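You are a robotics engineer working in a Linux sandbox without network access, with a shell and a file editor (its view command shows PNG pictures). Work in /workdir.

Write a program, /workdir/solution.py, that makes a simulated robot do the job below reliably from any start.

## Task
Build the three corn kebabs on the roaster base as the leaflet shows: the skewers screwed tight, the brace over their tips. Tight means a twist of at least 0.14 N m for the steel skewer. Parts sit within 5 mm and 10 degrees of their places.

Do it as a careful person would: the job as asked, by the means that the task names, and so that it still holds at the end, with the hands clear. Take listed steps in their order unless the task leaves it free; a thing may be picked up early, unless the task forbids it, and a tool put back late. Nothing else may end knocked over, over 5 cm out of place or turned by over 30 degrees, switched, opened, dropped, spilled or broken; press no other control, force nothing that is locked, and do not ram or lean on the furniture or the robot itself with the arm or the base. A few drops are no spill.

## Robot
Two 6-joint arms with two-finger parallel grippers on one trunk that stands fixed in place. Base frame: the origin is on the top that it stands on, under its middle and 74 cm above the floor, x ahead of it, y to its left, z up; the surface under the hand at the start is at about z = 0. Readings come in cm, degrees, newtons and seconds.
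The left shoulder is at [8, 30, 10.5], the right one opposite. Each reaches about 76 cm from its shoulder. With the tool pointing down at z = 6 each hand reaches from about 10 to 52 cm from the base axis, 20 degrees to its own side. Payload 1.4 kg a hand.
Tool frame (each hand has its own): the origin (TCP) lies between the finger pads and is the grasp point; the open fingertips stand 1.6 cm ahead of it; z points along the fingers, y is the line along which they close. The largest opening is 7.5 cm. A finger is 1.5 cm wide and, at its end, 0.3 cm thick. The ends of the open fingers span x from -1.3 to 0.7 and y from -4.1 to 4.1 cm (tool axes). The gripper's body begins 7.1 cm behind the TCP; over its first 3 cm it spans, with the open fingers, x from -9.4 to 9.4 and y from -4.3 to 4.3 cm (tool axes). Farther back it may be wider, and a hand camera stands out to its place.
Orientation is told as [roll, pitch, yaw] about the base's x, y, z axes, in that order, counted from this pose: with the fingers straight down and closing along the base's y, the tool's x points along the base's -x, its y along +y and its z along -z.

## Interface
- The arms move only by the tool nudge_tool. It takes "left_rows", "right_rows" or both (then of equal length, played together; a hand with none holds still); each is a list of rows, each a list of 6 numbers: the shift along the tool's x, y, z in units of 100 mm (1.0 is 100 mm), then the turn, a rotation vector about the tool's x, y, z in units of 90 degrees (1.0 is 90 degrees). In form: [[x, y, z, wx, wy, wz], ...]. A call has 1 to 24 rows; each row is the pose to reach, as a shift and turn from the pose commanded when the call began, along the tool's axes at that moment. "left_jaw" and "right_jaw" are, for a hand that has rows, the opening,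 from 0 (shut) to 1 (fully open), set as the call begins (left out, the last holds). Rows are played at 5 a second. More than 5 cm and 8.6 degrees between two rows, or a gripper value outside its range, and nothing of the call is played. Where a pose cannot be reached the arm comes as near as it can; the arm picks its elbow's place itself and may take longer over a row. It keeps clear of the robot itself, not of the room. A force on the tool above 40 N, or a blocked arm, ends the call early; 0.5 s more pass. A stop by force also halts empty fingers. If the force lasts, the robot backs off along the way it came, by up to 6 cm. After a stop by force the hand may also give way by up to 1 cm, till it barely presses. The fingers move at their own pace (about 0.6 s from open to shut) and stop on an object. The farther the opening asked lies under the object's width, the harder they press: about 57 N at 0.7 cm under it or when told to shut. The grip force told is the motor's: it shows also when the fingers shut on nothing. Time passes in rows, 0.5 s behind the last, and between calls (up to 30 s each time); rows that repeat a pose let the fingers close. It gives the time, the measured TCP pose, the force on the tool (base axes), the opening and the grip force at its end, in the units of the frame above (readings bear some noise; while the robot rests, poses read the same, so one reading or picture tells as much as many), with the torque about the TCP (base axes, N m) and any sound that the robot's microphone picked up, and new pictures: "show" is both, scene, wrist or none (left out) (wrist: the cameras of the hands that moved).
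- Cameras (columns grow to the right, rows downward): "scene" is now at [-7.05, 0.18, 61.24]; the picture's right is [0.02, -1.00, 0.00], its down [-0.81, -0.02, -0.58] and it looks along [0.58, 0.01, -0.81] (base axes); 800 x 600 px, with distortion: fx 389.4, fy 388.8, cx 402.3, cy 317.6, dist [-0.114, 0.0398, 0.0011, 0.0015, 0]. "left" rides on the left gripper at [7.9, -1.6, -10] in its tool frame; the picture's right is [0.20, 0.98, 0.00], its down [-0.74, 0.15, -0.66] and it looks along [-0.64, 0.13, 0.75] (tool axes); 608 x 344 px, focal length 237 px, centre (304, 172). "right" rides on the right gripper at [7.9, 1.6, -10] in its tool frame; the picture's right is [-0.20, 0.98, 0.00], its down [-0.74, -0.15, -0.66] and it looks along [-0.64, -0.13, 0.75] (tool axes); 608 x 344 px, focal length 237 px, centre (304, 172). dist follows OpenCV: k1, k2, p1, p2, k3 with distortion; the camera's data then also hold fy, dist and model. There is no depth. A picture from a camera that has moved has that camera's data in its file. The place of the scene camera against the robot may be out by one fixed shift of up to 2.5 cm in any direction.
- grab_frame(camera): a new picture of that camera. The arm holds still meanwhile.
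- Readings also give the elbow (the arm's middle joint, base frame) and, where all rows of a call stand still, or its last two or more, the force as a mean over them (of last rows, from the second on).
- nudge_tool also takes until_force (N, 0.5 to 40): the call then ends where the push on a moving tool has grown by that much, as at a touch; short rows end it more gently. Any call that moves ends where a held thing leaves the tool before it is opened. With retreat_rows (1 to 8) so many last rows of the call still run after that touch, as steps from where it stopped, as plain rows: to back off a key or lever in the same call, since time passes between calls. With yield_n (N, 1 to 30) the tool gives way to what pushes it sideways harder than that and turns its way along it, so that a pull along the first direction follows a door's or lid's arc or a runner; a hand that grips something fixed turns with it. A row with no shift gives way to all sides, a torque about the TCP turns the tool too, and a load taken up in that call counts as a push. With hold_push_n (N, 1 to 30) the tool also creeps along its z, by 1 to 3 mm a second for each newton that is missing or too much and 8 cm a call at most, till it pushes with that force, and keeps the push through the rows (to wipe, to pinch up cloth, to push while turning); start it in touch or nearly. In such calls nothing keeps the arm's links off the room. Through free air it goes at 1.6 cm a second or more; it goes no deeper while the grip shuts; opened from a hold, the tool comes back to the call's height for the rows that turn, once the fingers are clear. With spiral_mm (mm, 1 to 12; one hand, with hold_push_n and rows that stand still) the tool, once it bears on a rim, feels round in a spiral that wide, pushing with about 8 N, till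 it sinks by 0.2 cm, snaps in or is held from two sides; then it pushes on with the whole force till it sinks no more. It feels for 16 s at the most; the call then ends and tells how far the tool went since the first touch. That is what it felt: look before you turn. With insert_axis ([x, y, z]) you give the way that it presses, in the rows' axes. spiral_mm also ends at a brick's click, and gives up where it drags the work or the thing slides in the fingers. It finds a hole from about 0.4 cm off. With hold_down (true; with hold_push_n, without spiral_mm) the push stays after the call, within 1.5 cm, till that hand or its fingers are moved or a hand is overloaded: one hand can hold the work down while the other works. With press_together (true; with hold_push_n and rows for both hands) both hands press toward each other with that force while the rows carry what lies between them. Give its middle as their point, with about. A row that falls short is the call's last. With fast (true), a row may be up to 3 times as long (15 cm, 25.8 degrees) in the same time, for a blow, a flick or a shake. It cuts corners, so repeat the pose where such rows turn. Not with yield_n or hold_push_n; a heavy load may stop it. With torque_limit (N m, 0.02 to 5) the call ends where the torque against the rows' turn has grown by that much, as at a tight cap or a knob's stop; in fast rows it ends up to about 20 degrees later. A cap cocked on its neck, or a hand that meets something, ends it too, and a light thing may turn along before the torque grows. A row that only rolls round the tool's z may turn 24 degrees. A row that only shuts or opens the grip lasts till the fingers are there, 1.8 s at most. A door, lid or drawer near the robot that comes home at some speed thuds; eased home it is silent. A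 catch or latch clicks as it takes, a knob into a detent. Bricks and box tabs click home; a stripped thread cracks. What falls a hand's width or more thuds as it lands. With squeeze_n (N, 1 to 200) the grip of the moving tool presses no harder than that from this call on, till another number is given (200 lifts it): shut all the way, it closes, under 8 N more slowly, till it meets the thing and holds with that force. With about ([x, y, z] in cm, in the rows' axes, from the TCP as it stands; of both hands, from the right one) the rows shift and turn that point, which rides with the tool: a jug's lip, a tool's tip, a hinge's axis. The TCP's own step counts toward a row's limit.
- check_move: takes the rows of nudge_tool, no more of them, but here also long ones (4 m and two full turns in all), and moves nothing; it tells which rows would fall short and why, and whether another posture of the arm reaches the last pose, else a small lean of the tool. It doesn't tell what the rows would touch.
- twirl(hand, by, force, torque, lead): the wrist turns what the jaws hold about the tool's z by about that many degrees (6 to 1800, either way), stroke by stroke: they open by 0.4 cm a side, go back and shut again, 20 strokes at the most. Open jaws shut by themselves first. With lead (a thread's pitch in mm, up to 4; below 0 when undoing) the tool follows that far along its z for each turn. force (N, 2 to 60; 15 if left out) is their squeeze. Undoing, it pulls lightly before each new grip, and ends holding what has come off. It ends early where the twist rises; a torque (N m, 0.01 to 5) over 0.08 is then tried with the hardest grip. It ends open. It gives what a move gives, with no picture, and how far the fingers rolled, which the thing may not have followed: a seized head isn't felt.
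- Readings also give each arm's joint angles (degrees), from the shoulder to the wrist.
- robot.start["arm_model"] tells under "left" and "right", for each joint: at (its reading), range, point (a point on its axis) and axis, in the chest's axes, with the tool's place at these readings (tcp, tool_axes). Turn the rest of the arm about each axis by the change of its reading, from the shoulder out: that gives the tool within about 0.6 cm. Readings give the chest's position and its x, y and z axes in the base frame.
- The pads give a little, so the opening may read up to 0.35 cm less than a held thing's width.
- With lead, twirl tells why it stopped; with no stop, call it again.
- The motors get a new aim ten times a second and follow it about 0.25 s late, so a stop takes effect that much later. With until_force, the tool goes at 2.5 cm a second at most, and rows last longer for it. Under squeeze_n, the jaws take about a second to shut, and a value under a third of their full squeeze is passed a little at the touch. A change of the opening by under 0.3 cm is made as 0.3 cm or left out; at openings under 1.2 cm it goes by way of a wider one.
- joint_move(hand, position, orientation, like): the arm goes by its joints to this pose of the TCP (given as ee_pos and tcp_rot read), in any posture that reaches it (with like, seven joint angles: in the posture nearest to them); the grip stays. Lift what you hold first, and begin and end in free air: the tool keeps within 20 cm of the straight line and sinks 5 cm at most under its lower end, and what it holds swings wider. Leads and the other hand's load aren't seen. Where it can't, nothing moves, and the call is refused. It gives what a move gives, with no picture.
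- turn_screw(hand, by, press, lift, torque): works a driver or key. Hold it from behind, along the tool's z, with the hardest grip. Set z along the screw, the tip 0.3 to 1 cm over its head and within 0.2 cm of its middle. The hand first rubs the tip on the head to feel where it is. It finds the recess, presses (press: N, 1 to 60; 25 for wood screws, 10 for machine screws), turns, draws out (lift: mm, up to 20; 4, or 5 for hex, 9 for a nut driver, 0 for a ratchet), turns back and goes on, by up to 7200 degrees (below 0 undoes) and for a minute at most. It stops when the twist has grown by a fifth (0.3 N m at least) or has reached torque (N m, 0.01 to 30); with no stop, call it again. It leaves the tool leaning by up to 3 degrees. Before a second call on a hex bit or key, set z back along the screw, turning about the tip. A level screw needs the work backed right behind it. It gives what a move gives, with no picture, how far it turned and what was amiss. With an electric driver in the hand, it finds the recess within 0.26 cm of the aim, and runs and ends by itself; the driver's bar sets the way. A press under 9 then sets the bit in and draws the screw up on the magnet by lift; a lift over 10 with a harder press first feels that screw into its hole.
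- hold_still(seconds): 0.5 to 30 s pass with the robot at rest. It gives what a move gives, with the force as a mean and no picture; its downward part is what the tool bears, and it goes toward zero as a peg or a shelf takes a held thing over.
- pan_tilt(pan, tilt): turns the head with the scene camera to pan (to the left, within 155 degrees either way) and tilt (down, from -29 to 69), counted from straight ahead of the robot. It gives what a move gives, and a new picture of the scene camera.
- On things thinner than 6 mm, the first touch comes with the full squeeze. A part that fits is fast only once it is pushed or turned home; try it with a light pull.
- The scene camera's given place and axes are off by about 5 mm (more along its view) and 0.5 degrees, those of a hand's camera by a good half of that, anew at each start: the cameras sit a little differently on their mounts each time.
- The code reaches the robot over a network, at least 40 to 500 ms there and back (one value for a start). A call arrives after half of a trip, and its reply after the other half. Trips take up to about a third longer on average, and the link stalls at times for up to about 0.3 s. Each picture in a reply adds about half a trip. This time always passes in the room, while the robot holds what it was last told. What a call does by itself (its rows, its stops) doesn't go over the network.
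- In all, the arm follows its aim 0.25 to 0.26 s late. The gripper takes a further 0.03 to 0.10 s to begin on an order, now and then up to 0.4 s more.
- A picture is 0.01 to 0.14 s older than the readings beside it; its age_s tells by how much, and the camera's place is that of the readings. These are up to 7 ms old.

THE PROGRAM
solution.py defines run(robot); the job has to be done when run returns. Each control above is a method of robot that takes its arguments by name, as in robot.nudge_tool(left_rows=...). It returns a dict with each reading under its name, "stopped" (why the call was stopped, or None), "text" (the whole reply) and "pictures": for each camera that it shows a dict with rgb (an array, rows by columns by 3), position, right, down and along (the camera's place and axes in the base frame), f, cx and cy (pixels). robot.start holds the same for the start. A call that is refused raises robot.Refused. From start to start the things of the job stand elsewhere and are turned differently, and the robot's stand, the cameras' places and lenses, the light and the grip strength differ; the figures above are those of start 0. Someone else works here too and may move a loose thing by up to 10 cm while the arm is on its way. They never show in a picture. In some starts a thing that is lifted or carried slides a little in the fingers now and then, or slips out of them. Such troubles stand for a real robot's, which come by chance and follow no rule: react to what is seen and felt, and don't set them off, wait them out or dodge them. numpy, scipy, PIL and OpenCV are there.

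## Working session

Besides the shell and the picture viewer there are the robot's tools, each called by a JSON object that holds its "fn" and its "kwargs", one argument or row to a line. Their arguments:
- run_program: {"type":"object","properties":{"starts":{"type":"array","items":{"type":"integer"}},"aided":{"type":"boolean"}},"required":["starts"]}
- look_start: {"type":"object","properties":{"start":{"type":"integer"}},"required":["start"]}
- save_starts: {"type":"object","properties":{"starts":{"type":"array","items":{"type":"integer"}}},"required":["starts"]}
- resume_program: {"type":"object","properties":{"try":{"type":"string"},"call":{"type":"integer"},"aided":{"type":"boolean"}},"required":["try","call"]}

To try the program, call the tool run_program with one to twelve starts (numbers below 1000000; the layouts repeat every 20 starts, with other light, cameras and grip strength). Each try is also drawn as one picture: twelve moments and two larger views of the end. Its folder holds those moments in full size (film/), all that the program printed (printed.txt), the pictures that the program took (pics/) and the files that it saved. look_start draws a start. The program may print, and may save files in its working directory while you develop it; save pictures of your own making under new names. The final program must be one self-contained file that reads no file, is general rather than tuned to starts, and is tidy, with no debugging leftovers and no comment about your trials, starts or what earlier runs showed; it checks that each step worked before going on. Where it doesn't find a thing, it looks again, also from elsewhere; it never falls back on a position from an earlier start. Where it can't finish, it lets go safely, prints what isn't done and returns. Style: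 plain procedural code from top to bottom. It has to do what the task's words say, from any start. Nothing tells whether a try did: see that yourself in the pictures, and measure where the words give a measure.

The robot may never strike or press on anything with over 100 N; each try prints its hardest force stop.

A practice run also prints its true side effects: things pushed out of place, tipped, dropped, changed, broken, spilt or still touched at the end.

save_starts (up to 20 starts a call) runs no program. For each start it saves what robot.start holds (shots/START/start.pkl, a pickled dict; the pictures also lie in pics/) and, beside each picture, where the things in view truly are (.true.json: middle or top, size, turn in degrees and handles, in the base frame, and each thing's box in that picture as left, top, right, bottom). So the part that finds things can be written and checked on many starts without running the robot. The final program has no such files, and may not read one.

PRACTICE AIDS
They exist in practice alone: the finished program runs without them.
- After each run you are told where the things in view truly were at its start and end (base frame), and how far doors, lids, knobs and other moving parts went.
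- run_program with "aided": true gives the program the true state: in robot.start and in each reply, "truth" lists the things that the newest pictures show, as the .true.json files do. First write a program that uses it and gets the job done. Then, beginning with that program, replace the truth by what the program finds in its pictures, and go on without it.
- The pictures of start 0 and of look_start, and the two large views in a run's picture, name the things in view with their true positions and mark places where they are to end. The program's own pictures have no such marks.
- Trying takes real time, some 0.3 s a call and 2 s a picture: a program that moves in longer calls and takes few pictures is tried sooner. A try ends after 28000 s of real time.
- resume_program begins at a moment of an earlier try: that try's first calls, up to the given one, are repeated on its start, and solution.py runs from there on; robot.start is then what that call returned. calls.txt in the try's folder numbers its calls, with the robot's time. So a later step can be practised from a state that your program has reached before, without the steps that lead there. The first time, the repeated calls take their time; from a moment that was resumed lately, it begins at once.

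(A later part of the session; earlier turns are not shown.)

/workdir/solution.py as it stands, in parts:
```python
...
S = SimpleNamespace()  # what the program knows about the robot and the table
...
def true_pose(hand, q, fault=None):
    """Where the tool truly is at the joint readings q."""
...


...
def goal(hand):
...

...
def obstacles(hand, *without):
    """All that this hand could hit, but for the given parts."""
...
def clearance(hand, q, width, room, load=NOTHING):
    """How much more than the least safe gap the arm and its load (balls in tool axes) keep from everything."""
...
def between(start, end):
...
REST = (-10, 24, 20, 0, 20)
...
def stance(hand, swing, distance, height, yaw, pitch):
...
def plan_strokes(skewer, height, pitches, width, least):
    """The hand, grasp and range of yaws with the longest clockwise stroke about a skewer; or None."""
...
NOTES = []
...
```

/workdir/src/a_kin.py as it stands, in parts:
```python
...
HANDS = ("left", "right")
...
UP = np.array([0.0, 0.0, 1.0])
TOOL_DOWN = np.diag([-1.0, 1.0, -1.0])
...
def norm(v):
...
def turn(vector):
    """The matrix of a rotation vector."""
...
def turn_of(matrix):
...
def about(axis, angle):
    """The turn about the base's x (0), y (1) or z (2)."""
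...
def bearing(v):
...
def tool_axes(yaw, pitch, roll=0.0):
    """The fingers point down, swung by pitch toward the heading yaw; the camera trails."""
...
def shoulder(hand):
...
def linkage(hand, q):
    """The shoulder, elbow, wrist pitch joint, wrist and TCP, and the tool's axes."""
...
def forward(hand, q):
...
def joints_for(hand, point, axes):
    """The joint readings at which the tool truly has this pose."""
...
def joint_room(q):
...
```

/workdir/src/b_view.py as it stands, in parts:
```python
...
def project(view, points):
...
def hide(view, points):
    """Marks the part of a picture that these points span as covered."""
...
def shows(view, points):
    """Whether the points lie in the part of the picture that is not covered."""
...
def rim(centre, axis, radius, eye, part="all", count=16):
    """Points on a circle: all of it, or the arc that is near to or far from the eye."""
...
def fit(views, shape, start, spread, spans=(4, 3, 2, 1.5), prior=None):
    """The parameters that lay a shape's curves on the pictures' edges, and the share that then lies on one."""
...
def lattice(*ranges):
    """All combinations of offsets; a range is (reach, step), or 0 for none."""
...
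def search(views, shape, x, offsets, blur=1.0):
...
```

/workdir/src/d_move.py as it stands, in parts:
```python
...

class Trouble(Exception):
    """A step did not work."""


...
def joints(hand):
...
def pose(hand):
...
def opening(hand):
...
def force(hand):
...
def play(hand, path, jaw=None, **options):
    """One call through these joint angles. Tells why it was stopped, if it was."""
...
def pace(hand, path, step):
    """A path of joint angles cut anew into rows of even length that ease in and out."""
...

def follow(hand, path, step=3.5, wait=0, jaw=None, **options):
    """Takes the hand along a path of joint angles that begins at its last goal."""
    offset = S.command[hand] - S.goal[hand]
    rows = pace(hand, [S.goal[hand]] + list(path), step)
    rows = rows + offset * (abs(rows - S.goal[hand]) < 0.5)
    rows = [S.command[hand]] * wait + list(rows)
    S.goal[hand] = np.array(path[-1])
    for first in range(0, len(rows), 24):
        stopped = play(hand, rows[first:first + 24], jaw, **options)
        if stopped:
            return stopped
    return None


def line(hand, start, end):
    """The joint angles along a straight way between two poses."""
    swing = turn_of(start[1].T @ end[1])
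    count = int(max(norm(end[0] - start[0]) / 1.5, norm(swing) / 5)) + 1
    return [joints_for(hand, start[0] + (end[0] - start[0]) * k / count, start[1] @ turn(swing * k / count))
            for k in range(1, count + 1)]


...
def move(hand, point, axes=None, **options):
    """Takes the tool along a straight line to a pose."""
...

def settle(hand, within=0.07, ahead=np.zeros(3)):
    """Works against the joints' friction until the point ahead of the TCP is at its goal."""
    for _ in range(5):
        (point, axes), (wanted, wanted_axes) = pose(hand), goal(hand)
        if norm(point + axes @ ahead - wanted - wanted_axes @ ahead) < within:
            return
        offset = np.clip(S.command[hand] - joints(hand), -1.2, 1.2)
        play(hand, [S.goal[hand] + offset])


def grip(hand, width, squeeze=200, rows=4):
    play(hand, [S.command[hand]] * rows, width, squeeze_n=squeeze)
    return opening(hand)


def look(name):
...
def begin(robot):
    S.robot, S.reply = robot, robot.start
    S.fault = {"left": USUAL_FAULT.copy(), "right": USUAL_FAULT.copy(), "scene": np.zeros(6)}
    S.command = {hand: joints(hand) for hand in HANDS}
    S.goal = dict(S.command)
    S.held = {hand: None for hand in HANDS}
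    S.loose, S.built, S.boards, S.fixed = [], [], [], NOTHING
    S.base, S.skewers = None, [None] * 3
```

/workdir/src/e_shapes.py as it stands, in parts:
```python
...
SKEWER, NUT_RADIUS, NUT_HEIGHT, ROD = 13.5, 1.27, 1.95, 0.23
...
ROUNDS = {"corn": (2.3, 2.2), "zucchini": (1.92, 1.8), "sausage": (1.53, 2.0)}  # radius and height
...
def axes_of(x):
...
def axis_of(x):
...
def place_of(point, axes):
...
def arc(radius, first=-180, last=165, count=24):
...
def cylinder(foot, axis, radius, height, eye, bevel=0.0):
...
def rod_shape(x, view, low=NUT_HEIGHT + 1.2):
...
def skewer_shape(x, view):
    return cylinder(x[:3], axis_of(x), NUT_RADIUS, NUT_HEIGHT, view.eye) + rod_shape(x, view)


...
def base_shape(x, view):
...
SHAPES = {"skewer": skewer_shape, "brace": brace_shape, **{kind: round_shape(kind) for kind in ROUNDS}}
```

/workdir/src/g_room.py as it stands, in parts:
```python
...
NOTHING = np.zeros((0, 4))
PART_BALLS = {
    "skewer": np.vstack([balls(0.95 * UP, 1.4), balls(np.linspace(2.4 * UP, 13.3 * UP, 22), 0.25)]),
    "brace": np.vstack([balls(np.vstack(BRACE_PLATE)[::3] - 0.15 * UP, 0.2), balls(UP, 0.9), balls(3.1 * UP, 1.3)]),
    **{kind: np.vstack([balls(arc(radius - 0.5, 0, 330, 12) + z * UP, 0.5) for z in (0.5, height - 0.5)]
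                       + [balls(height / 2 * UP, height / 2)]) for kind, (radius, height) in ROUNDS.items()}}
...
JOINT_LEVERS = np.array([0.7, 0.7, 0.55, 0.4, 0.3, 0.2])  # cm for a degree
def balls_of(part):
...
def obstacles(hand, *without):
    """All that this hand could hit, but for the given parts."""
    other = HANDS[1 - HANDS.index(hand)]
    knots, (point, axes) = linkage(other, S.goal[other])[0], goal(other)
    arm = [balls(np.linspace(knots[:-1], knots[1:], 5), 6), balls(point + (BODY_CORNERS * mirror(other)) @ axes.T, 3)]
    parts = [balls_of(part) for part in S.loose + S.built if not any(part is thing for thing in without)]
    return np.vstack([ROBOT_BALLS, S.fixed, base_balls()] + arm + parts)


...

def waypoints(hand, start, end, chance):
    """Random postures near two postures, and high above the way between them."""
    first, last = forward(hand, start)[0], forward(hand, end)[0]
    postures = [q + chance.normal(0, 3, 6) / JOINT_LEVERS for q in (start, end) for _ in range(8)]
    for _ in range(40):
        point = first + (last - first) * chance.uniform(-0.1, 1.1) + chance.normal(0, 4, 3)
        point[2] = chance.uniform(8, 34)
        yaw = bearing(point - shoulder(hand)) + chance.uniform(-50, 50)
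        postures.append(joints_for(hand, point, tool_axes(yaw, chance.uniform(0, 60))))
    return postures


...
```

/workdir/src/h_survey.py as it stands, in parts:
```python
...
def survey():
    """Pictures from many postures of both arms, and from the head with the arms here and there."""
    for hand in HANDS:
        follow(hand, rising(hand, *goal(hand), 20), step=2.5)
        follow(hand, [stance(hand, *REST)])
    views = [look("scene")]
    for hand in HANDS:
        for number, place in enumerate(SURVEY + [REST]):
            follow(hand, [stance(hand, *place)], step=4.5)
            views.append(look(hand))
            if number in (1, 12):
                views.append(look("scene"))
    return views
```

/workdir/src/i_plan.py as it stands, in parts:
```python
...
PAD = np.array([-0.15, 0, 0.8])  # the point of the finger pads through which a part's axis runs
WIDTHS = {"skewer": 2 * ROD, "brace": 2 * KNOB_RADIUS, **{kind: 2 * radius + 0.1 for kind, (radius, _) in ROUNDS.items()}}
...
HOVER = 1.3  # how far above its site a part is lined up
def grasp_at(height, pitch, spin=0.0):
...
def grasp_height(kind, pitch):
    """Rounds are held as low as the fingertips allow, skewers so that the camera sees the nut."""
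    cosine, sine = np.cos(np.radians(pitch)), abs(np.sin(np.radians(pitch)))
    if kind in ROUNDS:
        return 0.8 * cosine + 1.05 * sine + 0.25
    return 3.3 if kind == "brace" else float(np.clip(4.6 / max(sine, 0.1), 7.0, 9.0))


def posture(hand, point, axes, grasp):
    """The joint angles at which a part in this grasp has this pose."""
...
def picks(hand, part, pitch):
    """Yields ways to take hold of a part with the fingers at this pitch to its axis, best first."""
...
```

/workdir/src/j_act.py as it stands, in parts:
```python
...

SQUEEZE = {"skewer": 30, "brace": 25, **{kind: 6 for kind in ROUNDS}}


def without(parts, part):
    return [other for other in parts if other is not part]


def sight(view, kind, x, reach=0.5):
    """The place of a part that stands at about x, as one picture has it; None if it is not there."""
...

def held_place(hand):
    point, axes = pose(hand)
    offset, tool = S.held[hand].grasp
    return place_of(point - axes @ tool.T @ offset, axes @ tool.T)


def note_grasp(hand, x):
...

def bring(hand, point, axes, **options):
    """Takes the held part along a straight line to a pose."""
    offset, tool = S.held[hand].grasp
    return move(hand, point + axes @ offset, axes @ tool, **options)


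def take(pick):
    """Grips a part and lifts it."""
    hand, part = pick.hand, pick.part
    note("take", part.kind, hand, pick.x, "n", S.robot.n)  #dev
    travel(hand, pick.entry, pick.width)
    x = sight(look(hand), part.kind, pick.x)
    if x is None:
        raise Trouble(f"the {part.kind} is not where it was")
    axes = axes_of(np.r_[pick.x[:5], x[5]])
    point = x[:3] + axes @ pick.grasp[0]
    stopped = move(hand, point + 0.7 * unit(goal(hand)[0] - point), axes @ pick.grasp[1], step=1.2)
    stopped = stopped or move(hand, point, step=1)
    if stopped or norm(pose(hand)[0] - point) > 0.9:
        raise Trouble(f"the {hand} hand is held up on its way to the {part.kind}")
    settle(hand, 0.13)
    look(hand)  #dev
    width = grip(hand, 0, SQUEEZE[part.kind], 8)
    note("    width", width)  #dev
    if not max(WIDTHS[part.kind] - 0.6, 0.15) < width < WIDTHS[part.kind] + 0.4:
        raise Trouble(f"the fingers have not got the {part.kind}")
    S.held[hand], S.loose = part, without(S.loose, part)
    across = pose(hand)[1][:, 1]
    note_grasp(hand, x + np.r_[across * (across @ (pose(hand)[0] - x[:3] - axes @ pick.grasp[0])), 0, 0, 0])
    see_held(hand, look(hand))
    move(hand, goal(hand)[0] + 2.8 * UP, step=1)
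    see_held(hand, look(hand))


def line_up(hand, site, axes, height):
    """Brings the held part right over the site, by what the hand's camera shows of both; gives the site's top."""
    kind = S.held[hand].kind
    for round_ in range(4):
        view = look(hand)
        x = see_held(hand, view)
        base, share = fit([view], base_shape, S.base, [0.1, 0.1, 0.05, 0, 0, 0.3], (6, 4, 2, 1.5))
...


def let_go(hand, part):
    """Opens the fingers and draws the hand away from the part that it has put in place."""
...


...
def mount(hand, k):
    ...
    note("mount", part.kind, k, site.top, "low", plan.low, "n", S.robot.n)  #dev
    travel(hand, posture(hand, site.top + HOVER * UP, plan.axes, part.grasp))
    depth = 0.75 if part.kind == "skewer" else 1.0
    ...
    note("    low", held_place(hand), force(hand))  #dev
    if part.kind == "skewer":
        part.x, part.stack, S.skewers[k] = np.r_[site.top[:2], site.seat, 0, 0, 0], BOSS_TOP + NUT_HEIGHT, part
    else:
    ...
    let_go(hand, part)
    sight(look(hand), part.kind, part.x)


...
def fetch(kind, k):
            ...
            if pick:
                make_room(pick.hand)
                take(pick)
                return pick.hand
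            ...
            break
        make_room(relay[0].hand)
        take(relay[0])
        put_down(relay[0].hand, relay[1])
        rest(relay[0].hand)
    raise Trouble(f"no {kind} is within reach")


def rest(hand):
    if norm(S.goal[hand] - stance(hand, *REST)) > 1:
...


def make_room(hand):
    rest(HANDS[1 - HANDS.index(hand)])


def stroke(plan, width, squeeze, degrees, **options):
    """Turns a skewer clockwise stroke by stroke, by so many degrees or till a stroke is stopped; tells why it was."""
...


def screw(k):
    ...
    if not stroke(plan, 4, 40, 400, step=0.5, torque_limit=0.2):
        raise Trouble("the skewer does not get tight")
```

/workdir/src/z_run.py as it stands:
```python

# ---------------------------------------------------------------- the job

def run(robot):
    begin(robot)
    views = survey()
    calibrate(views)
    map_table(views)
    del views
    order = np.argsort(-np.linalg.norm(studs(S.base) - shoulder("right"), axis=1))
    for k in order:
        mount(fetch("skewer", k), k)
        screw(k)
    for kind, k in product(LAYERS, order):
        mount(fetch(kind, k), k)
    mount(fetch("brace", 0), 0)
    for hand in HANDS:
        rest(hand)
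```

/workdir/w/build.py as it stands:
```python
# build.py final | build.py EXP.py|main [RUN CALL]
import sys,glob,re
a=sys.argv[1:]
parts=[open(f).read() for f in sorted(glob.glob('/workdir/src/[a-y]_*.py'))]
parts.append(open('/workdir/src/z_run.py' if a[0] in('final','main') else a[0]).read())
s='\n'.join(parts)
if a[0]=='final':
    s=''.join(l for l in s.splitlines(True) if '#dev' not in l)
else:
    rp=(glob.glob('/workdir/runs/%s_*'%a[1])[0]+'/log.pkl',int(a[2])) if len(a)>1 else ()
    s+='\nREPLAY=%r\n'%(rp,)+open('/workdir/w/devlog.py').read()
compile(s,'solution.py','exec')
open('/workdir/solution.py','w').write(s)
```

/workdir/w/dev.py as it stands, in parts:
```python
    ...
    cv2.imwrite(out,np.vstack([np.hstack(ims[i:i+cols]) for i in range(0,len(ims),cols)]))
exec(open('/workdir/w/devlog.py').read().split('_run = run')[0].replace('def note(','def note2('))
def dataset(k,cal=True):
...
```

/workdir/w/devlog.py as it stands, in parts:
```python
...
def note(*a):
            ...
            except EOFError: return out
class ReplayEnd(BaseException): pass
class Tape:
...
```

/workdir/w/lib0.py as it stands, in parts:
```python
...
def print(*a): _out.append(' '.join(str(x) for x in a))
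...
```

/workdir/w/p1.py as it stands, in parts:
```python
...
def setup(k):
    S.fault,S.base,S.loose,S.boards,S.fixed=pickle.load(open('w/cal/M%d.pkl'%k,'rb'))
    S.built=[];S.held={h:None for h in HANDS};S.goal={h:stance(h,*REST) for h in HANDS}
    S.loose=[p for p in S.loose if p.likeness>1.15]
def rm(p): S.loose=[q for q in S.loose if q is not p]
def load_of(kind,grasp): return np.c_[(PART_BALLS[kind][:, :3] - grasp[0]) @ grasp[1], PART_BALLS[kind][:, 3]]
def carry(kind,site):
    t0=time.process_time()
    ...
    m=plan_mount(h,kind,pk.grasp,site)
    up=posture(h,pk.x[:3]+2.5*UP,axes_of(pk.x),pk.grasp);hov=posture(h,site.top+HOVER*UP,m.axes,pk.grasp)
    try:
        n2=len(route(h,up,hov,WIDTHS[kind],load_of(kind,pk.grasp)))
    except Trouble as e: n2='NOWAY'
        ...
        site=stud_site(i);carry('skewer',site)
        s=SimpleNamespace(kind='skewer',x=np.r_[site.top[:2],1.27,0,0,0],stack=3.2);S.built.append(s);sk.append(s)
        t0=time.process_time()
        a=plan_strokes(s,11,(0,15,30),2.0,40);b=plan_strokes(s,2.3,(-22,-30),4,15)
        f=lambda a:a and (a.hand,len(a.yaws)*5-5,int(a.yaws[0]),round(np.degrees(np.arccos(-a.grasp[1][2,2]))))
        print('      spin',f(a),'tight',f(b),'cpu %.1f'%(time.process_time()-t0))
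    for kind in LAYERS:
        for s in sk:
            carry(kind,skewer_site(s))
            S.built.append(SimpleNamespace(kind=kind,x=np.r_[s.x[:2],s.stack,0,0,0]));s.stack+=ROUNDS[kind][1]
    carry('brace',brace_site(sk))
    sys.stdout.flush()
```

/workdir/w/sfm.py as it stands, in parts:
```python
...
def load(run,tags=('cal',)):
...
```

View /workdir/w/o.png

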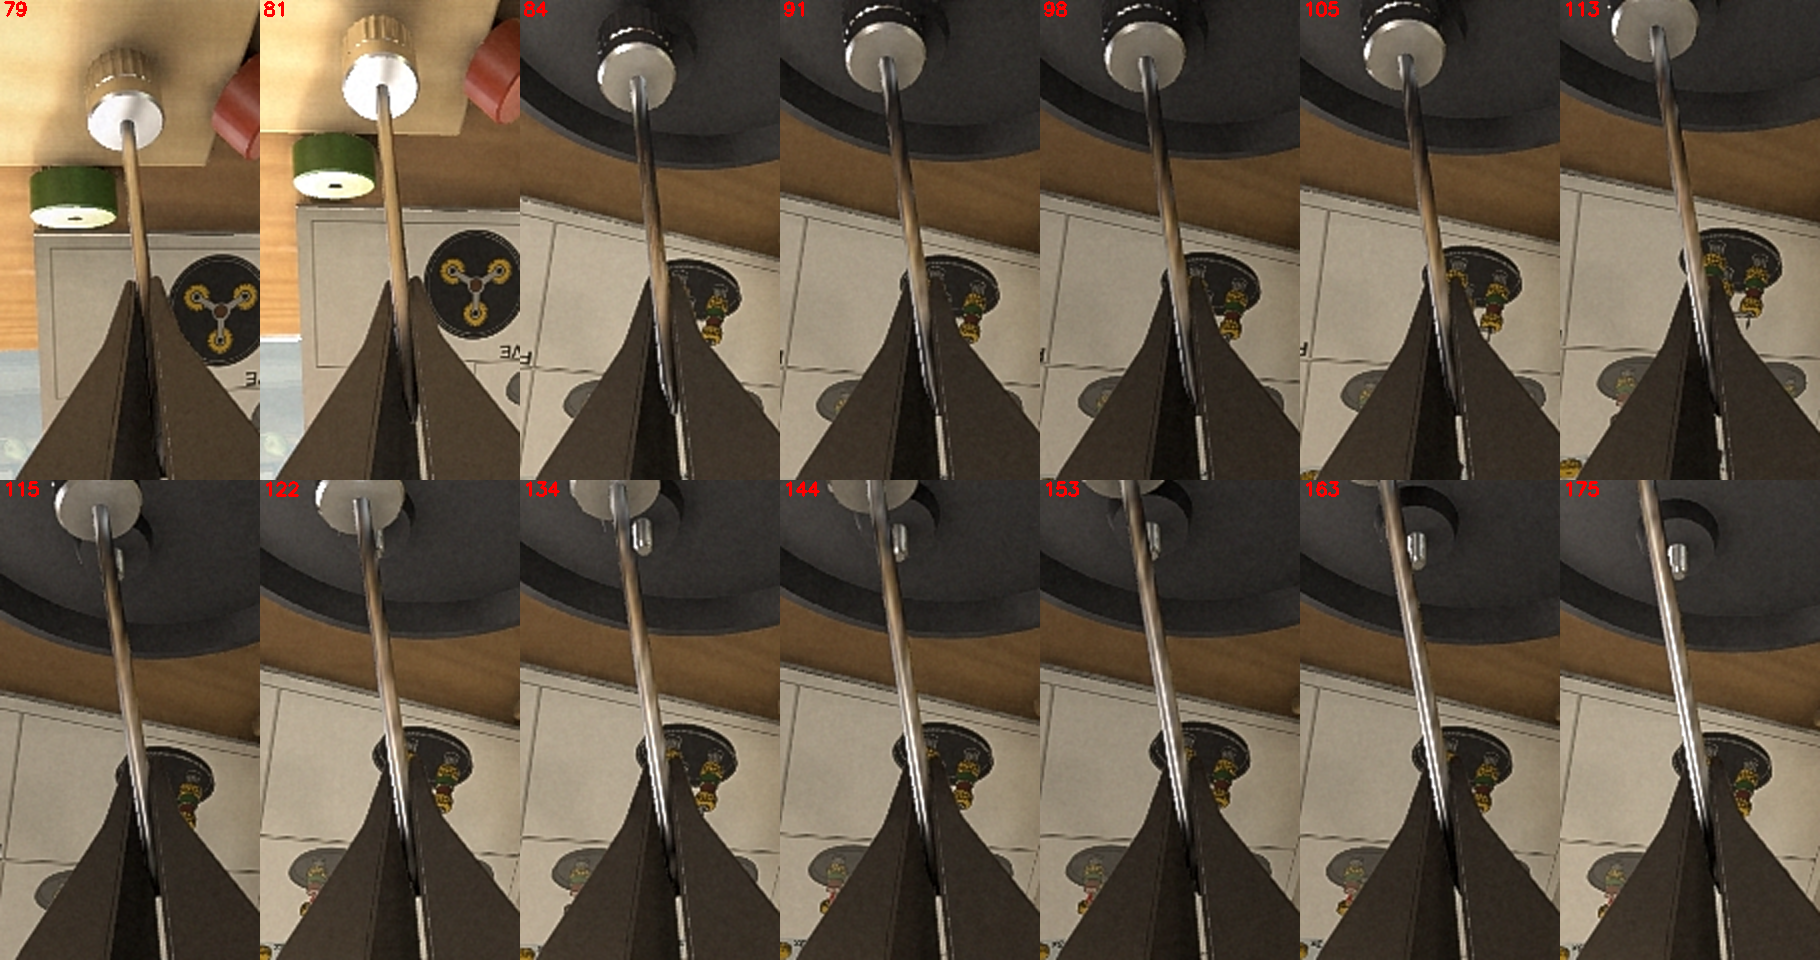

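```bash
cd /workdir && cat > w/rp.py <<'EOF'
# exec'd helper: replay(RUN, upto) runs the run's own solution offline; returns its namespace
import glob,sys,os
def replay(name,upto=10**6,code=None):
    d=glob.glob('/workdir/runs/'+name)[0]
    src=open(code or d+'/solution.py').read()
    ns={};exec(compile(src,'solution.py','exec'),ns)
    ns['REPLAY']=(d+'/log.pkl',upto);ns['run'](None);return ns
EOF
ls runs/013_start1; python3 w/build.py main; cp solution.py w/s13.py; cat > w/t.py <<'EOF'
exec(open('w/rp.py').read())
ns=replay('013_start1',code='w/s13.py');globals().update(ns)
print(NOTES[-3:])
h='right';plan=plan_strokes(S.skewers[1],1.55,(-22,-30),4,20);room=obstacles(h)
print(S.goal[h],goal(h)[0],plan.entry,true_pose(h,plan.entry)[0],[clearance(h,q,w,room) for q in (S.goal[h],plan.entry) for w in (2.2,4)])
print([round(clearance(h,q,4,room),1) for q in between(S.goal[h],plan.entry)])
print([round(clearance(h,q,4,room),1) for q in between(stance(h,*REST),plan.entry)])
print([round(clearance(h,q,4,room),1) for q in between(stance(h,*REST),S.goal[h])])
EOF
time python3 w/t.py
```

```text
calls.txt
film
film.png
log.pkl
out.txt
pics
printed.txt
solution.py
n screw
    if not stroke(plan, 4, 40, 400, step=0.5, torque_limit=0.2):
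           ~~~~~~^^^^^^^^^^^^^^^^^^^^^^^^^^^^^^^^^^^^^^^^^^^^^^
  File "solution.py", line 1531, in stroke
    travel(hand, plan.entry, width)
    ~~~~~~^^^^^^^^^^^^^^^^^^^^^^^^^
  File "solution.py", line 1108, in travel
    for q in route(hand, S.goal[hand], end, max(opening(hand), width or 0), load):
             ~~~~~^^^^^^^^^^^^^^^^^^^^^^^^^^^^^^^^^^^^^^^^^^^^^^^^^^^^^^^^^^^^^^^
  File "solution.py", line 1100, in route
    raise Trouble(f"the {hand} hand finds no free way")
Trouble: the right hand finds no free way

['tighten right [176.71 151.71] n 362', 'Traceback (most recent call last):\n  File "solution.py", line 1638, in run\n    try: _run(Tape(robot, *REPLAY))\n         ~~~~^^^^^^^^^^^^^^^^^^^^^^\n  File "solution.py", line 1574, in run\n    screw(k)\n    ~~~~~^^^\n  File "solution.py", line 1559, in screw\n    if not stroke(plan, 4, 40, 400, step=0.5, torque_limit=0.2):\n           ~~~~~~^^^^^^^^^^^^^^^^^^^^^^^^^^^^^^^^^^^^^^^^^^^^^^\n  File "solution.py", line 1531, in stroke\n    travel(hand, plan.entry, width)\n    ~~~~~~^^^^^^^^^^^^^^^^^^^^^^^^^\n  File "solution.py", line 1108, in travel\n    for q in route(hand, S.goal[hand], end, max(opening(hand), width or 0), load):\n             ~~~~~^^^^^^^^^^^^^^^^^^^^^^^^^^^^^^^^^^^^^^^^^^^^^^^^^^^^^^^^^^^^^^^\n  File "solution.py", line 1100, in route\n    raise Trouble(f"the {hand} hand finds no free way")\nTrouble: the right hand finds no free way\n', 'cpu 57.613']
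[56.26 26.27 63.76 60.1   0.2  -4.71] [31.33  9.1  16.98] [ 73.49  53.07  47.71  80.7  -27.17  87.29] [30.4  12.91  7.68] [np.float64(1.7284514285115262), np.float64(1.7284514285115262), np.float64(0.8084572958009446), np.float64(1.5487659494513162)]
[np.float64(1.5), np.float64(1.5), np.float64(1.5), np.float64(1.4), np.float64(1.2), np.float64(1.0), np.float64(0.7), np.float64(0.3), np.float64(-0.1), np.float64(-0.4), np.float64(-0.4), np.float64(-0.4), np.float64(-0.5), np.float64(-0.5), np.float64(-0.5), np.float64(-0.6), np.float64(-0.6), np.float64(-0.5), np.float64(-0.1), np.float64(0.3), np.float64(0.6), np.float64(1.1), np.float64(1.5)]
[np.float64(7.4), np.float64(7.5), np.float64(7.5), np.float64(7.6), np.float64(7.6), np.float64(7.6), np.float64(7.6), np.float64(7.5), np.float64(7.5), np.float64(7.4), np.float64(7.3), np.float64(7.2), np.float64(7.1), np.float64(6.9), np.float64(6.7), np.float64(6.5), np.float64(5.8), np.float64(4.9), np.float64(4.0), np.float64(3.3), np.float64(3.2), np.float64(3.0), np.float64(2.9), np.float64(2.9), np.float64(3.0), np.float64(3.0), np.float64(3.6), np.float64(4.8), np.float64(5.9), np.float64(6.9), np.float64(8.0), np.float64(9.1), np.float64(8.5), np.float64(7.4), np.float64(6.2), np.float64(4.9), np.float64(3.6), np.float64(3.4), np.float64(3.1), np.float64(2.4), np.float64(2.3), np.float64(2.6), np.float64(2.0), np.float64(0.6), np.float64(-0.5), np.float64(-1.2), np.float64(-1.0), np.float64(-1.0), np.float64(-1.1), np.float64(-1.2), np.float64(-1.5), np.float64(-1.1), np.float64(-0.5), np.float64(0.2), np.float64(0.8), np.float64(1.5)]
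[np.float64(7.4), np.float64(7.6), np.float64(7.7), np.float64(7.9), np.float64(8.0), np.float64(8.1), np.float64(8.3), np.float64(8.4), np.float64(8.5), np.float64(8.0), np.float64(7.4), np.float64(6.9), np.float64(6.3), np.float64(6.0), np.float64(5.8), np.float64(5.5), np.float64(5.2), np.float64(6.0), np.float64(7.1), np.float64(8.1), np.float64(9.1), np.float64(10.0), np.float64(10.1), np.float64(10.0), np.float64(10.3), np.float64(10.4), np.float64(10.5), np.float64(8.1), np.float64(7.9), np.float64(7.6), np.float64(7.2), np.float64(6.8), np.float64(6.4), np.float64(6.0), np.float64(5.3), np.float64(3.8), np.float64(2.8), np.float64(2.4), np.float64(2.1), np.float64(1.7)]
real	0m51.806s
user	0m57.550s
sys	0m1.109s
```

```bash
cd /workdir && python3 - <<'EOF'
def sub(f,a,b,n=1):
    s=open(f).read(); assert a in s,(f,a); open(f,'w').write(s.replace(a,b) if n==0 else s.replace(a,b,n))
def between(f,a,b,new):
    s=open(f).read(); i=s.index(a); j=s.index(b,i) if b else len(s); open(f,'w').write(s[:i]+new+s[j:])
D='src/d_move.py'
sub(D,'''class Trouble(Exception):''','''JOINT_LAG = np.array([0.15, 0.33, 0.42, 0.33, 0.3, 0.3])  # how far friction keeps a joint behind its command


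class Trouble(Exception):''')
between(D,'def follow(','def line(','''def follow(hand, path, step=3.5, jaw=None, **options):
    """Takes the hand along a path of joint angles that begins at its last goal, leading each joint by its lag."""
    lead, before, rows = S.command[hand] - S.goal[hand], S.goal[hand], []
    for q in pace(hand, [before] + list(path), step):
        lead = lead + (np.sign(q - before) * JOINT_LAG - lead) * np.minimum(abs(q - before) / 0.4, 1)
        rows, before = rows + [q + lead], q
    S.goal[hand] = np.array(path[-1])
    for first in range(0, len(rows), 24):
        stopped = play(hand, rows[first:first + 24], jaw, **options)
        if stopped:
            return stopped
    return None


''')
between(D,'def settle(','def grip(','''def settle(hand, within, ahead=np.zeros(3)):
    """Works against the joints' friction until the point ahead of the TCP is at its goal; height counts less."""
    for _ in range(6):
        (point, axes), (wanted, wanted_axes) = pose(hand), goal(hand)
        if norm((point + axes @ ahead - wanted - wanted_axes @ ahead) * [1, 1, 0.4]) < within:
            return
        error, lag = S.goal[hand] - joints(hand), S.command[hand] - joints(hand)
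        lead = np.sign(error) * np.clip(lag * np.sign(error), 0.6 * JOINT_LAG, 1.2)
        play(hand, [S.goal[hand] + np.where(abs(error) < 0.4 * JOINT_LAG, lag, lead)])


def anchor(hand):
    """Rows count from the commanded pose, which no reading tells; this sets it."""
    point, axes = forward(hand, S.goal[hand])
    angles = Rotation.from_matrix(axes @ TOOL_DOWN.T).as_euler("xyz", degrees=True)
    S.reply = S.robot.joint_move(hand=hand, position=point.tolist(), orientation=angles.tolist(),
                                 like=list(S.reply[hand + "_joint angles"]))
    S.command[hand] = S.goal[hand]


''')
sub(D,"    S.base, S.skewers = None, [None] * 3","    S.base, S.skewers, S.chance = None, [None] * 3, np.random.default_rng(0)")
G='src/g_room.py'
sub(G,'''    knots, (point, axes) = linkage(other, S.goal[other])[0], goal(other)
''','''    knots, (point, axes) = linkage(other, stance(other, *REST))[0], true_pose(other, stance(other, *REST))
''')
sub(G,'"""All that this hand could hit, but for the given parts."""','"""All that this hand could hit while the other one rests, but for the given parts."""')
between(G,'def waypoints(',None,'''def distance(start, end):
    return norm((end - start) * JOINT_LEVERS)


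def sprout(hand, tree, target):
    """A chain of the tree made longer by a random posture: close by, or high above the way to the target."""
    if S.chance.random() < 0.6:
        chain = tree[S.chance.integers(len(tree))]
        point, axes = true_pose(hand, chain[-1])
        return chain + [joints_for(hand, point + S.chance.normal(2 * UP, 3), turn(S.chance.normal(0, 10, 3)) @ axes)]
    first, last = forward(hand, tree[0][0])[0], forward(hand, target)[0]
    point = first + (last - first) * S.chance.uniform(-0.1, 0.7) + S.chance.normal(0, 4, 3)
    point[2] = S.chance.uniform(10, 28)
    q = joints_for(hand, point, tool_axes(bearing(point - shoulder(hand)) + S.chance.uniform(-50, 50), S.chance.uniform(0, 50)))
    return min(tree, key=lambda chain: distance(chain[-1], q)) + [q]


def route(hand, start, end, width, load):
    """A short chain of postures with free ways between them; the margin may shrink only at its ends."""
    room = obstacles(hand)
    ends = [(q, clearance(hand, q, width, room, load)) for q in (start, end)]

    def free(q):
        margin = min(1.5, *(gap - 0.15 + 0.1 * distance(q, posture) for posture, gap in ends))
        return clearance(hand, q, width, room, load) > margin

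    def passable(first, last):
        return free(last) and all(map(free, S.chance.permutation(between(first, last))))

    if passable(start, end):
        return [end]
    trees, found = ([[start]], [[end]]), []
    for k in range(1500):
        own, other = trees[k % 2], trees[1 - k % 2]
        chain = sprout(hand, own, other[0][0])
        if passable(*chain[-2:]):
            own.append(chain)
            partner = min(other, key=lambda rest: distance(rest[-1], chain[-1]))
            if passable(chain[-1], partner[-1]):
                found.append(partner + chain[::-1] if k % 2 else chain + partner[::-1])
        if len(found) > 2 or found and k > 100:
            break
    if not found:
        raise Trouble(f"the {hand} hand finds no free way")
    chain = min(found, key=lambda chain: sum(map(distance, chain, chain[1:])))
    for _ in range(2):
        rest, chain = [q for a, b in zip(chain, chain[1:]) for q in ((a + b) / 2, b)], chain[:1]
        while rest:
            k = next(k for k in reversed(range(len(rest))) if k == 0 or passable(chain[-1], rest[k]))
            chain, rest = chain + [rest[k]], rest[k + 1:]
        chain.reverse()
    return chain[1:]


def load_of(part):
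    """The balls of a held part in tool axes, also as they would be if it slid down in the fingers."""
    if part is None:
        return NOTHING
    own = np.vstack([PART_BALLS[part.kind], PART_BALLS[part.kind][::2] - [0, 0, 1.2, 0]])
    return np.c_[(own[:, :3] - part.grasp[0]) @ part.grasp[1], own[:, 3]]


def travel(hand, end, width=None):
    """Takes the hand, with what it holds, round all obstacles to a posture."""
    rest(HANDS[1 - HANDS.index(hand)]) if distance(end, stance(hand, *REST)) > 1 else None
    for q in route(hand, S.goal[hand], end, max(opening(hand), width or 0), load_of(S.held[hand])):
        stopped = follow(hand, between(S.goal[hand], q), step=4 if S.held[hand] is None else 3, jaw=width)
        if stopped:
            raise Trouble(f"the {hand} hand was stopped on its way: {stopped}")


def rest(hand):
    if distance(S.goal[hand], stance(hand, *REST)) > 1:
        travel(hand, stance(hand, *REST))
        anchor(hand)
''')
sub('src/h_survey.py','''        follow(hand, [stance(hand, *REST)])
''','''        follow(hand, [stance(hand, *REST)])
        anchor(hand)
''')
sub('src/i_plan.py','np.clip(4.6 / max(sine, 0.1), 7.0, 9.0)','np.clip(3.7 / max(sine, 0.1), 5.5, 8.0)')
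sub('src/e_shapes.py','''    return cylinder(x[:3], axis_of(x), NUT_RADIUS, NUT_HEIGHT, view.eye) + rod_shape(x, view)''','''    top = rim(x[:3] + NUT_HEIGHT * axis_of(x), axis_of(x), NUT_RADIUS - 0.08, view.eye, "near")
    return cylinder(x[:3], axis_of(x), NUT_RADIUS, NUT_HEIGHT, view.eye) + [top] + rod_shape(x, view)''')
J='src/j_act.py'
sub(J,'{"skewer": 30, "brace": 25,','{"skewer": 200, "brace": 40,')
between(J,'def held_place(','def bring(','''def held_place(hand, slip):
    """The place of the held part, if it has slipped so since it was gripped: shifted across the fingers,
    along their closing line and along its axis, and turned about these through the pads."""
    (point, axes), (offset, tool) = pose(hand), S.held[hand].gripped
    own, pad = axes @ tool.T, point + axes @ PAD
    frame = np.transpose([np.cross(axes[:, 1], own[:, 2]), axes[:, 1], own[:, 2]])
    swing = turn(frame @ slip[3:6])
    return place_of(pad + swing @ (point - own @ offset - pad + frame @ slip[:3]), swing @ own)


def grasp_on(hand, x):
    point, axes = pose(hand)
    return axes_of(x).T @ (point - x[:3]), axes_of(x).T @ axes


def variant(view, **changes):
    return SimpleNamespace(**{**vars(view), "free": view.free.copy(), "fields": {}, **changes})


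def on_held(view, part):
    """In its own hand's picture a round or a skewer lies in front of the fingers."""
    return variant(view, free=view.frame, of_base=False) if view.name != "scene" and part.kind != "brace" else variant(view, of_base=False)


def round_held(view, part, x):
    """The picture without the held part."""
    view, spheres = variant(view, of_base=True), balls_of(SimpleNamespace(kind=part.kind, x=x))
    for centre, radius in zip(spheres[:, :3], spheres[:, 3]):
        hide(view, rim(centre, view.axes[:, 2], radius + 0.25, view.eye + UP))
    return view


SLIP_SPREAD = [0.05, 0.08, 1, 2, 10, 3]


def see_held(hand, view):
    """Measures how the held part sits in the fingers; gives its place."""
    part = S.held[hand]
    if opening(hand) < max(WIDTHS[part.kind] - 1.2, 0.2):
        raise Trouble(f"the {part.kind} has slipped out of the fingers")
    view = on_held(view, part)

    def shape(slip, view):
        return SHAPES[part.kind](held_place(hand, slip), view)

    guesses = [part.slip]
    tries = [search([view], shape, np.r_[part.slip[:2], down, 0, angle, 0], lattice(0, 0, (0.3, 0.06), 0, (3, 0.75), 0), 1.5)
             for down in np.arange(-2.4, 1, 0.6) for angle in range(-24, 25, 6)]
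    guesses.append(max(tries, key=lambda found: found[1])[0])
    fits = [fit([view], shape, guess, SLIP_SPREAD, (4, 3, 2, 1.5), np.zeros(6)) for guess in guesses]
    part.slip, share = fits[fits[1][1] > fits[0][1] + 0.04]
    x = held_place(hand, part.slip)
    note("    held", part.kind, "n", S.robot.n, "slip", part.slip, "share", share, round(fits[0][1], 2), "at", x, true_of(part.kind, x))  #dev
    show([view], shape, part.slip)  #dev
    part.grasp = grasp_on(hand, x)
    return x


def see_site(hand, site):
    """The held part's place and the site's top as the arm's readings have them, from the pictures of hand and head."""
    part, wrist, scene = S.held[hand], look(hand), look("scene")
    x = see_held(hand, wrist)
    views = [on_held(wrist, part), on_held(scene, part), round_held(wrist, part, x), round_held(scene, part, x)]

    def shape(p, view):
        drift, shift = np.r_[p[6:9], 0, 0, 0], np.r_[p[9:11], 0, 0, 0, p[11]]
        if view.of_base:
            return base_shape(S.base + shift - drift * (view.name == hand), view)
        return SHAPES[part.kind](held_place(hand, p) + drift * (view.name != hand), view)

    p, _ = fit(views, shape, np.r_[part.slip, np.zeros(6)], SLIP_SPREAD + [0.1] * 5 + [0.4], (4, 3, 2, 1.5), np.zeros(12))
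    shares = [fit([view], shape, p, np.eye(12)[0] * 1e-3, (1.5,))[1] for view in views]
    x = held_place(hand, p)
    part.slip, part.grasp = p[:6], grasp_on(hand, x)
    top = S.base[:3] + np.r_[p[9:11], 0] - p[6:9] + about(2, p[11]) @ (site.top - S.base[:3])
    note("    site", p, "shares", np.array(shares), "off", x[:3] - top)  #dev
    show(views, shape, p)  #dev
    return x, top


''')
sub(J,'''    note_grasp(hand, x + np.r_[across * (across @ (pose(hand)[0] - x[:3] - axes @ pick.grasp[0])), 0, 0, 0])
''','''    part.slip = np.zeros(6)
    part.gripped = grasp_on(hand, x + np.r_[across * (across @ (pose(hand)[0] - x[:3] - axes @ pick.grasp[0])), 0, 0, 0])
''')
between(J,'def line_up(','def let_go(','''def line_up(hand, site, axes, aside):
    """Brings the held part to just over the site, a little aside if asked; gives the site's top."""
    for k in range(4):
        x, top = see_site(hand, site)
        if S.held[hand].kind != "brace":
            axes = about(2, x[5])
        miss = x[:3] - top - aside - LOW_HOVER * UP
        if k and norm(miss * [1, 1, 0.4]) < 0.11 and norm(turn_of(axes.T @ axes_of(x))) < 1.5:
            break
        if miss[2] < -0.2:
            move(hand, goal(hand)[0] + (0.5 - miss[2]) * UP, step=1)
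        bring(hand, top + aside + LOW_HOVER * UP, axes, step=0.8)
        offset, tool = S.held[hand].grasp
        settle(hand, 0.08, -tool.T @ offset)
    return top, axes


''')
between(J,'''    travel(hand, posture(hand, site.top + HOVER * UP''','''    if part.kind == "skewer":
        part.x''','''    hovers = [posture(hand, site.top + height * UP, plan.axes, part.grasp) for height in (3, 2.2, HOVER)]
    travel(hand, next(q for q in hovers if joint_room(q) > 2))
    depth = 0.8 if part.kind == "skewer" else 1.0
    for aside in [np.zeros(3), np.zeros(3), *arc(0.2, 0, 300, 6)]:
        top, axes = line_up(hand, site, plan.axes, aside)
        move(hand, goal(hand)[0] - (LOW_HOVER + depth) * UP, step=0.4)
        miss = see_held(hand, look(hand))[:3] - top
        note("    sunk", miss, force(hand))  #dev
        if miss[2] < -0.42 and norm(miss[:2]) < 0.6:
            break
        move(hand, goal(hand)[0] + (depth + 1.4) * UP, step=0.8)
    else:
        raise Trouble(f"the {part.kind} does not go on")
    move(hand, goal(hand)[0] - max(top[2] - depth - plan.low, 0) * UP, step=0.8)
    note("    low", held_place(hand, part.slip), force(hand))  #dev
''')
sub(J,'''def without(parts''','''LOW_HOVER = 0.45


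def without(parts''')
between(J,'def rest(hand)','def stroke(','')
sub(J,'''                make_room(pick.hand)
''','')
sub(J,'''        make_room(relay[0].hand)
''','')
sub(J,'''        rest(relay[0].hand)
''','')
sub(J,'''    make_room(hand)
''','')
sub(J,'''        raise Trouble("the skewer does not get tight")
''','''        raise Trouble("the skewer does not get tight")
    rest(plan.hand)
''')
sub(J,'''    sight(look(hand), part.kind, part.x)
''','''    sight(look(hand), part.kind, part.x + np.r_[0, 0, 0.3 * (part.kind == "skewer"), 0, 0, 0])
''')
sub('w/devlog.py','class ReplayEnd','''def true_of(kind, x):
    T = [np.array(t['centre']) for t in S.robot.truth or [] if kind in t['name'] and ('brace' in t['name']) == (kind == 'brace')]
    c = x[:3] + axis_of(x) * (ROUNDS[kind][1] / 2 if kind in ROUNDS else 6.75)
    return 'true-est %s' % min((t - c for t in T), key=norm) if T and kind != 'brace' else ''
def show(views, shape, p):
    if not S.robot.f: return
    os.makedirs('ov', exist_ok=True)
    for name in {v.name for v in views}:
        vs = [v for v in views if v.name == name]
        im = cv2.resize(vs[0].image[..., ::-1], None, fx=2, fy=2, interpolation=cv2.INTER_CUBIC)
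        for v in vs:
            P = np.vstack(shape(p, v))
            for u, ok in zip(project(v, P), shows(v, P)):
                if abs(u).max() < 2000: cv2.circle(im, (int(round(2 * u[0] + .5)), int(round(2 * u[1] + .5))), 1, (255, 0, 255) if ok else (255, 200, 0), -1)
        if name == 'scene':
            u = (project(vs[0], S.base[:3] + 8 * UP) * 2).astype(int); im = im[max(u[1] - 230, 0):u[1] + 200, max(u[0] - 250, 0):u[0] + 250]
        cv2.imwrite('ov/%04d_%s%d.jpg' % (S.robot.n, name, len(views)), im, [cv2.IMWRITE_JPEG_QUALITY, 88])
class ReplayEnd''')
EOF
sed -i 's/S.built=\[\];/S.built=[];S.skewers=[None]*3;S.chance=np.random.default_rng(0);/; s/site=stud_site(i);carry(.skewer.,site)/site=site_for("skewer",i);carry("skewer",site)/; s/S.built.append(s);sk.append(s)/S.built.append(s);sk.append(s);s.k=i;S.skewers[i]=s/; s/skewer_site(s)/site_for(kind,s.k)/; s/brace_site(sk)/site_for("brace",0)/; s/plan_strokes(s,2.3,/plan_strokes(s,1.55,/' w/p1.py
python3 - <<'EOF'
s=open('/workdir/w/p1.py').read()
s=s.replace("def load_of(kind,grasp): return np.c_[(PART_BALLS[kind][:, :3] - grasp[0]) @ grasp[1], PART_BALLS[kind][:, 3]]\n","")
s=s.replace("load_of(kind,pk.grasp)","load_of(SimpleNamespace(kind=kind,grasp=pk.grasp))").replace("site.top+HOVER*UP,m.axes,pk.grasp)","site.top+3*UP,m.axes,pk.grasp)\n    if joint_room(hov)<2: hov=posture(h,site.top+HOVER*UP,m.axes,pk.grasp);print('    lowhover')")
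s=s.replace("""        print('      spin',f(a),'tight',f(b),""","""        def rr(a,w):
            try: return len(route(a.hand,S.goal[a.hand],a.entry,w,NOTHING))
            except Exception: return 'NOWAY'
        print('      spin',f(a),'tight',f(b),rr(a,2.2),rr(b,4),""")
open('/workdir/w/p1.py','w').write(s)
EOF
export OMP_NUM_THREADS=1 OPENBLAS_NUM_THREADS=1; time timeout 500 python3 w/p1.py 0 4
```

```text
start 0 [32.25 -0.33  0.06  0.    0.   -0.89]
    skewer right [ 38.06 -18.43   1.25  -0.05  -0.25] pitch 30 w 1.6 slide 0.0 yaw 40 routes 2 2 cpu 0.1 0.4
      spin ('left', 150, 30, 30) tight ('right', 45, 168, 30) 1 4 cpu 2.2
    skewer right [ 38.43 -26.23   1.21  -0.04   0.04] pitch 30 w 1.6 slide 0.0 yaw 50 routes 1 2 cpu 0.1 0.3
      spin ('left', 240, 72, 0) tight ('left', 70, 82, 30) 1 1 cpu 0.5
    skewer right [ 38.83 -34.03   1.16   0.06   0.07] pitch 30 w 1.6 slide 0.0 yaw 40 routes 1 2 cpu 0.1 0.3
      spin ('right', 235, 161, 0) tight ('left', 45, -135, 30) 1 4 cpu 1.8
    corn left [21.5  14.76  1.24  0.    0.  ] pitch 30 w 1.6 slide 2.4 yaw -40 routes 1 2 cpu 0.1 0.6
    corn left [30.62 25.7   1.24  0.    0.  ] pitch 30 w 1.6 slide 2.4 yaw -50 routes 1 2 cpu 0.1 0.6
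    corn left [17.15 22.59  0.07  0.    0.  ] pitch 30 w 1.0 slide 1.9 yaw -60 routes 1 2 cpu 0.1 0.6
    zucchini right [ 24.8 -19.4   1.2   0.    0. ] pitch 30 w 1.6 slide 0.0 yaw 40 routes 1 2 cpu 0.1 0.5
    zucchini right [ 43.98 -19.97   0.7   20.7    0.42] pitch 30 w 1.6 slide 0.0 yaw 50 routes 1 2 cpu 0.1 0.5
    zucchini right [ 43.54 -29.07   0.9   28.82   0.95] pitch 30 w 1.6 slide 0.0 yaw 40 routes 1 2 cpu 0.1 0.5
    sausage right [ 38.36 -13.84   1.03  -1.15  37.16] pitch 30 w 1.6 slide 0.0 yaw 40 routes 1 2 cpu 0.1 0.4
    sausage right [ 30.43 -26.59   1.21   0.     0.  ] pitch 30 w 1.6 slide 0.0 yaw 50 routes 1 1 cpu 0.1 0.2
    sausage right [ 12.87 -19.79   0.05   0.     0.  ] pitch 30 w 1.6 slide 0.0 yaw 40 routes 1 2 cpu 0.1 0.4
    corn left [33.23 38.18  0.97  0.83 26.88] pitch 30 w 1.6 slide 0.0 yaw -40 routes 1 2 cpu 0.7 0.4
    corn left [23.51 39.25  0.72  1.39 19.6 ] pitch 30 w 1.6 slide 0.0 yaw -50 routes 1 2 cpu 0.6 0.5
    corn relay left [15.34 30.5   0.08  0.    0.    0.  ] -> [  16.      0.      0.      0.      0.   -111.57]
    corn left [16.  0.  0.  0.  0.] pitch 30 w 1.6 slide 0.0 yaw -60 routes 2 2 cpu 1.6 0.7
    brace left [44.52 28.59  1.21  0.36 -0.13] pitch 30 w 1.6 slide 0.0 yaw -11 routes 1 2 cpu 0.1 0.5
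start 4 [39.71  8.42 -0.    0.    0.   -3.89]
    skewer right [47.7  -9.37  1.2   0.23 -0.  ] pitch 30 w 1.6 slide 0.0 yaw 50 routes 2 1 cpu 0.1 0.3
      spin ('left', 150, 45, 30) tight ('left', 35, 100, 30) 1 2 cpu 0.8
    skewer right [ 47.71 -17.16   1.2    0.08   0.01] pitch 30 w 1.6 slide 0.0 yaw 60 routes 1 2 cpu 0.1 0.4
      spin ('left', 235, 91, 0) tight ('left', 70, 101, 30) 1 2 cpu 0.5
    skewer right [ 47.73 -24.96   1.21   0.06  -0.03] pitch 30 w 1.6 slide 0.0 yaw 50 routes 1 2 cpu 0.1 0.2
      spin ('left', 175, 44, 15) tight ('left', 50, -115, 30) 1 4 cpu 1.2
    corn left [46.44 24.36  1.1   0.    0.  ] pitch 30 w 1.0 slide 1.9 yaw -30 routes 1 2 cpu 0.1 0.5
    corn left [ 23.17  21.82   0.73  -8.73 -23.57] pitch 30 w 1.6 slide 2.4 yaw -30 routes 1 2 cpu 0.1 0.7
    corn left [34.36 34.97  1.11  0.    0.  ] pitch 30 w 1.6 slide 2.4 yaw -40 routes 1 2 cpu 0.1 0.6
    zucchini left [19.46 -6.91 -0.05  0.    0.  ] pitch 30 w 1.6 slide 0.0 yaw -30 routes 2 2 cpu 0.2 0.8
    zucchini left [ 24.82 -16.4    0.02   0.     0.  ] pitch 30 w 1.6 slide 0.0 yaw -30 routes 2 2 cpu 0.2 0.8
    zucchini right [ 32.82 -23.59   1.18   0.     0.  ] pitch 30 w 1.6 slide 0.0 yaw 50 routes 1 2 cpu 0.1 0.6
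    sausage left [ 39.68 -17.17   1.21   0.     0.  ] pitch 30 w 1.6 slide 0.0 yaw -30 routes 2 2 cpu 0.1 0.8
    sausage right [ 24.   -31.72   0.01   0.     0.  ] pitch 35 w 1.6 slide 0.0 yaw 60 routes 2 2 cpu 0.7 0.7
    sausage NO PLAN [array([ 52.86, -15.99,   0.57,  33.56,  -2.65,   0.  ])]
    corn left [20.78 32.05  0.06  0.    0.  ] pitch 30 w 1.0 slide 0.0 yaw -30 routes 2 1 cpu 0.1 0.4
    corn left [38.29 50.47 -0.17  0.    0.  ] pitch 30 w 1.0 slide 0.0 yaw -30 routes 1 2 cpu 0.1 0.6
    corn left [29.14 52.49 -0.16  0.    0.  ] pitch 30 w 1.0 slide 0.0 yaw -40 routes 1 2 cpu 0.1 0.6
    brace left [44.75 36.79  1.13  0.12 -0.01] pitch 30 w 1.6 slide 0.0 yaw 16 routes 1 3 cpu 0.1 0.6
real	0m31.597s
user	0m30.202s
sys	0m0.226s
```

```bash
cd /workdir && cat > w/t.py <<'EOF'
__name__='x';exec(open('w/p1.py').read())
setup(4);p=[p for p in S.loose if p.x[0]>52 and p.kind=='sausage'][0];S.loose=[p]
print(p.x,S.boards,[t for t in pickle.load(open('w/cal/T4.pkl','rb')) if 'saus' in t['name']])
F=S.fixed;print(F[np.argsort(cdist([p.x[:3]],F[:,:3])[0])[:6]])
h='right'
for pitch in (-20,0,20,30,40,50,57,65,75):
    out=[]
    for spin in range(-60,61,20):
        g=grasp_at(grasp_height('sausage',pitch),pitch,spin);q=posture(h,p.x[:3],axes_of(p.x),g)
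        out.append((round(joint_room(q)),round(float(clearance(h,q,4.2,obstacles(h))),1)))
    print(pitch,out,len(list(picks(h,p,pitch))))
EOF
python3 w/t.py
```

```text
[ 52.86 -15.99   0.57  33.56  -2.65   0.  ] [array([36.8 , 34.89,  0.04, 13.4 , 11.89]), array([ 39.67, -17.21,   0.14,  12.34,  11.88])] [{'name': 'sausage round', 'centre': [24.0, -31.7, 1.0], 'size': [3.2, 3.2, 2.0], 'yaw': 16.0, 'tilt': 0, 'foot_top_z': [0.0, 2.0]}, {'name': 'sausage round', 'centre': [39.7, -17.1, 2.2], 'size': [3.2, 3.2, 2.0], 'yaw': -90.0, 'tilt': 0, 'foot_top_z': [1.2, 3.2]}, {'name': 'sausage round', 'centre': [53.2, -16.1, 1.7], 'size': [3.2, 3.2, 2.0], 'yaw': -131.0, 'tilt': 35, 'foot_top_z': [-0.4, 3.8]}]
[[ 54.8  -12.29  -0.75   2.  ]
 [ 55.81 -12.3    0.98   2.  ]
 [ 47.71 -17.16   1.2    0.7 ]
 [ 56.81 -12.3    2.71   2.  ]
 [ 54.8  -10.29  -0.75   2.  ]
 [ 55.81 -10.3    0.98   2.  ]]
-20 [(-92, -inf), (-92, -inf), (-92, -inf), (-92, -inf), (-92, -inf), (-92, -inf), (-92, -inf)] 0
0 [(-92, -inf), (-92, -inf), (-92, -inf), (-92, -inf), (-92, -inf), (-92, -inf), (-92, -inf)] 0
20 [(-92, -inf), (-92, -inf), (-92, -inf), (-92, -inf), (-92, -inf), (-92, -inf), (-92, -inf)] 0
30 [(-92, -inf), (-92, -inf), (-92, -inf), (-92, -inf), (-92, -inf), (-92, -inf), (-92, -inf)] 0
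40 [(-92, -inf), (-92, -inf), (-92, -inf), (15, -2.5), (19, -2.0), (11, -1.1), (-92, -inf)] 0
50 [(-92, -inf), (-92, -inf), (23, -2.2), (37, -1.4), (41, -0.5), (36, -0.3), (17, -0.6)] 0
57 [(-92, -inf), (6, -2.3), (35, -1.7), (49, -0.7), (54, -0.1), (50, -0.4), (32, -0.6)] 0
65 [(-92, -inf), (20, -1.8), (48, -0.5), (63, -0.6), (69, -0.1), (53, -0.4), (34, -0.8)] 1
75 [(-92, -inf), (35, -0.9), (55, -0.4), (70, -0.6), (66, -0.2), (51, -1.1), (29, -3.0)] 1
```

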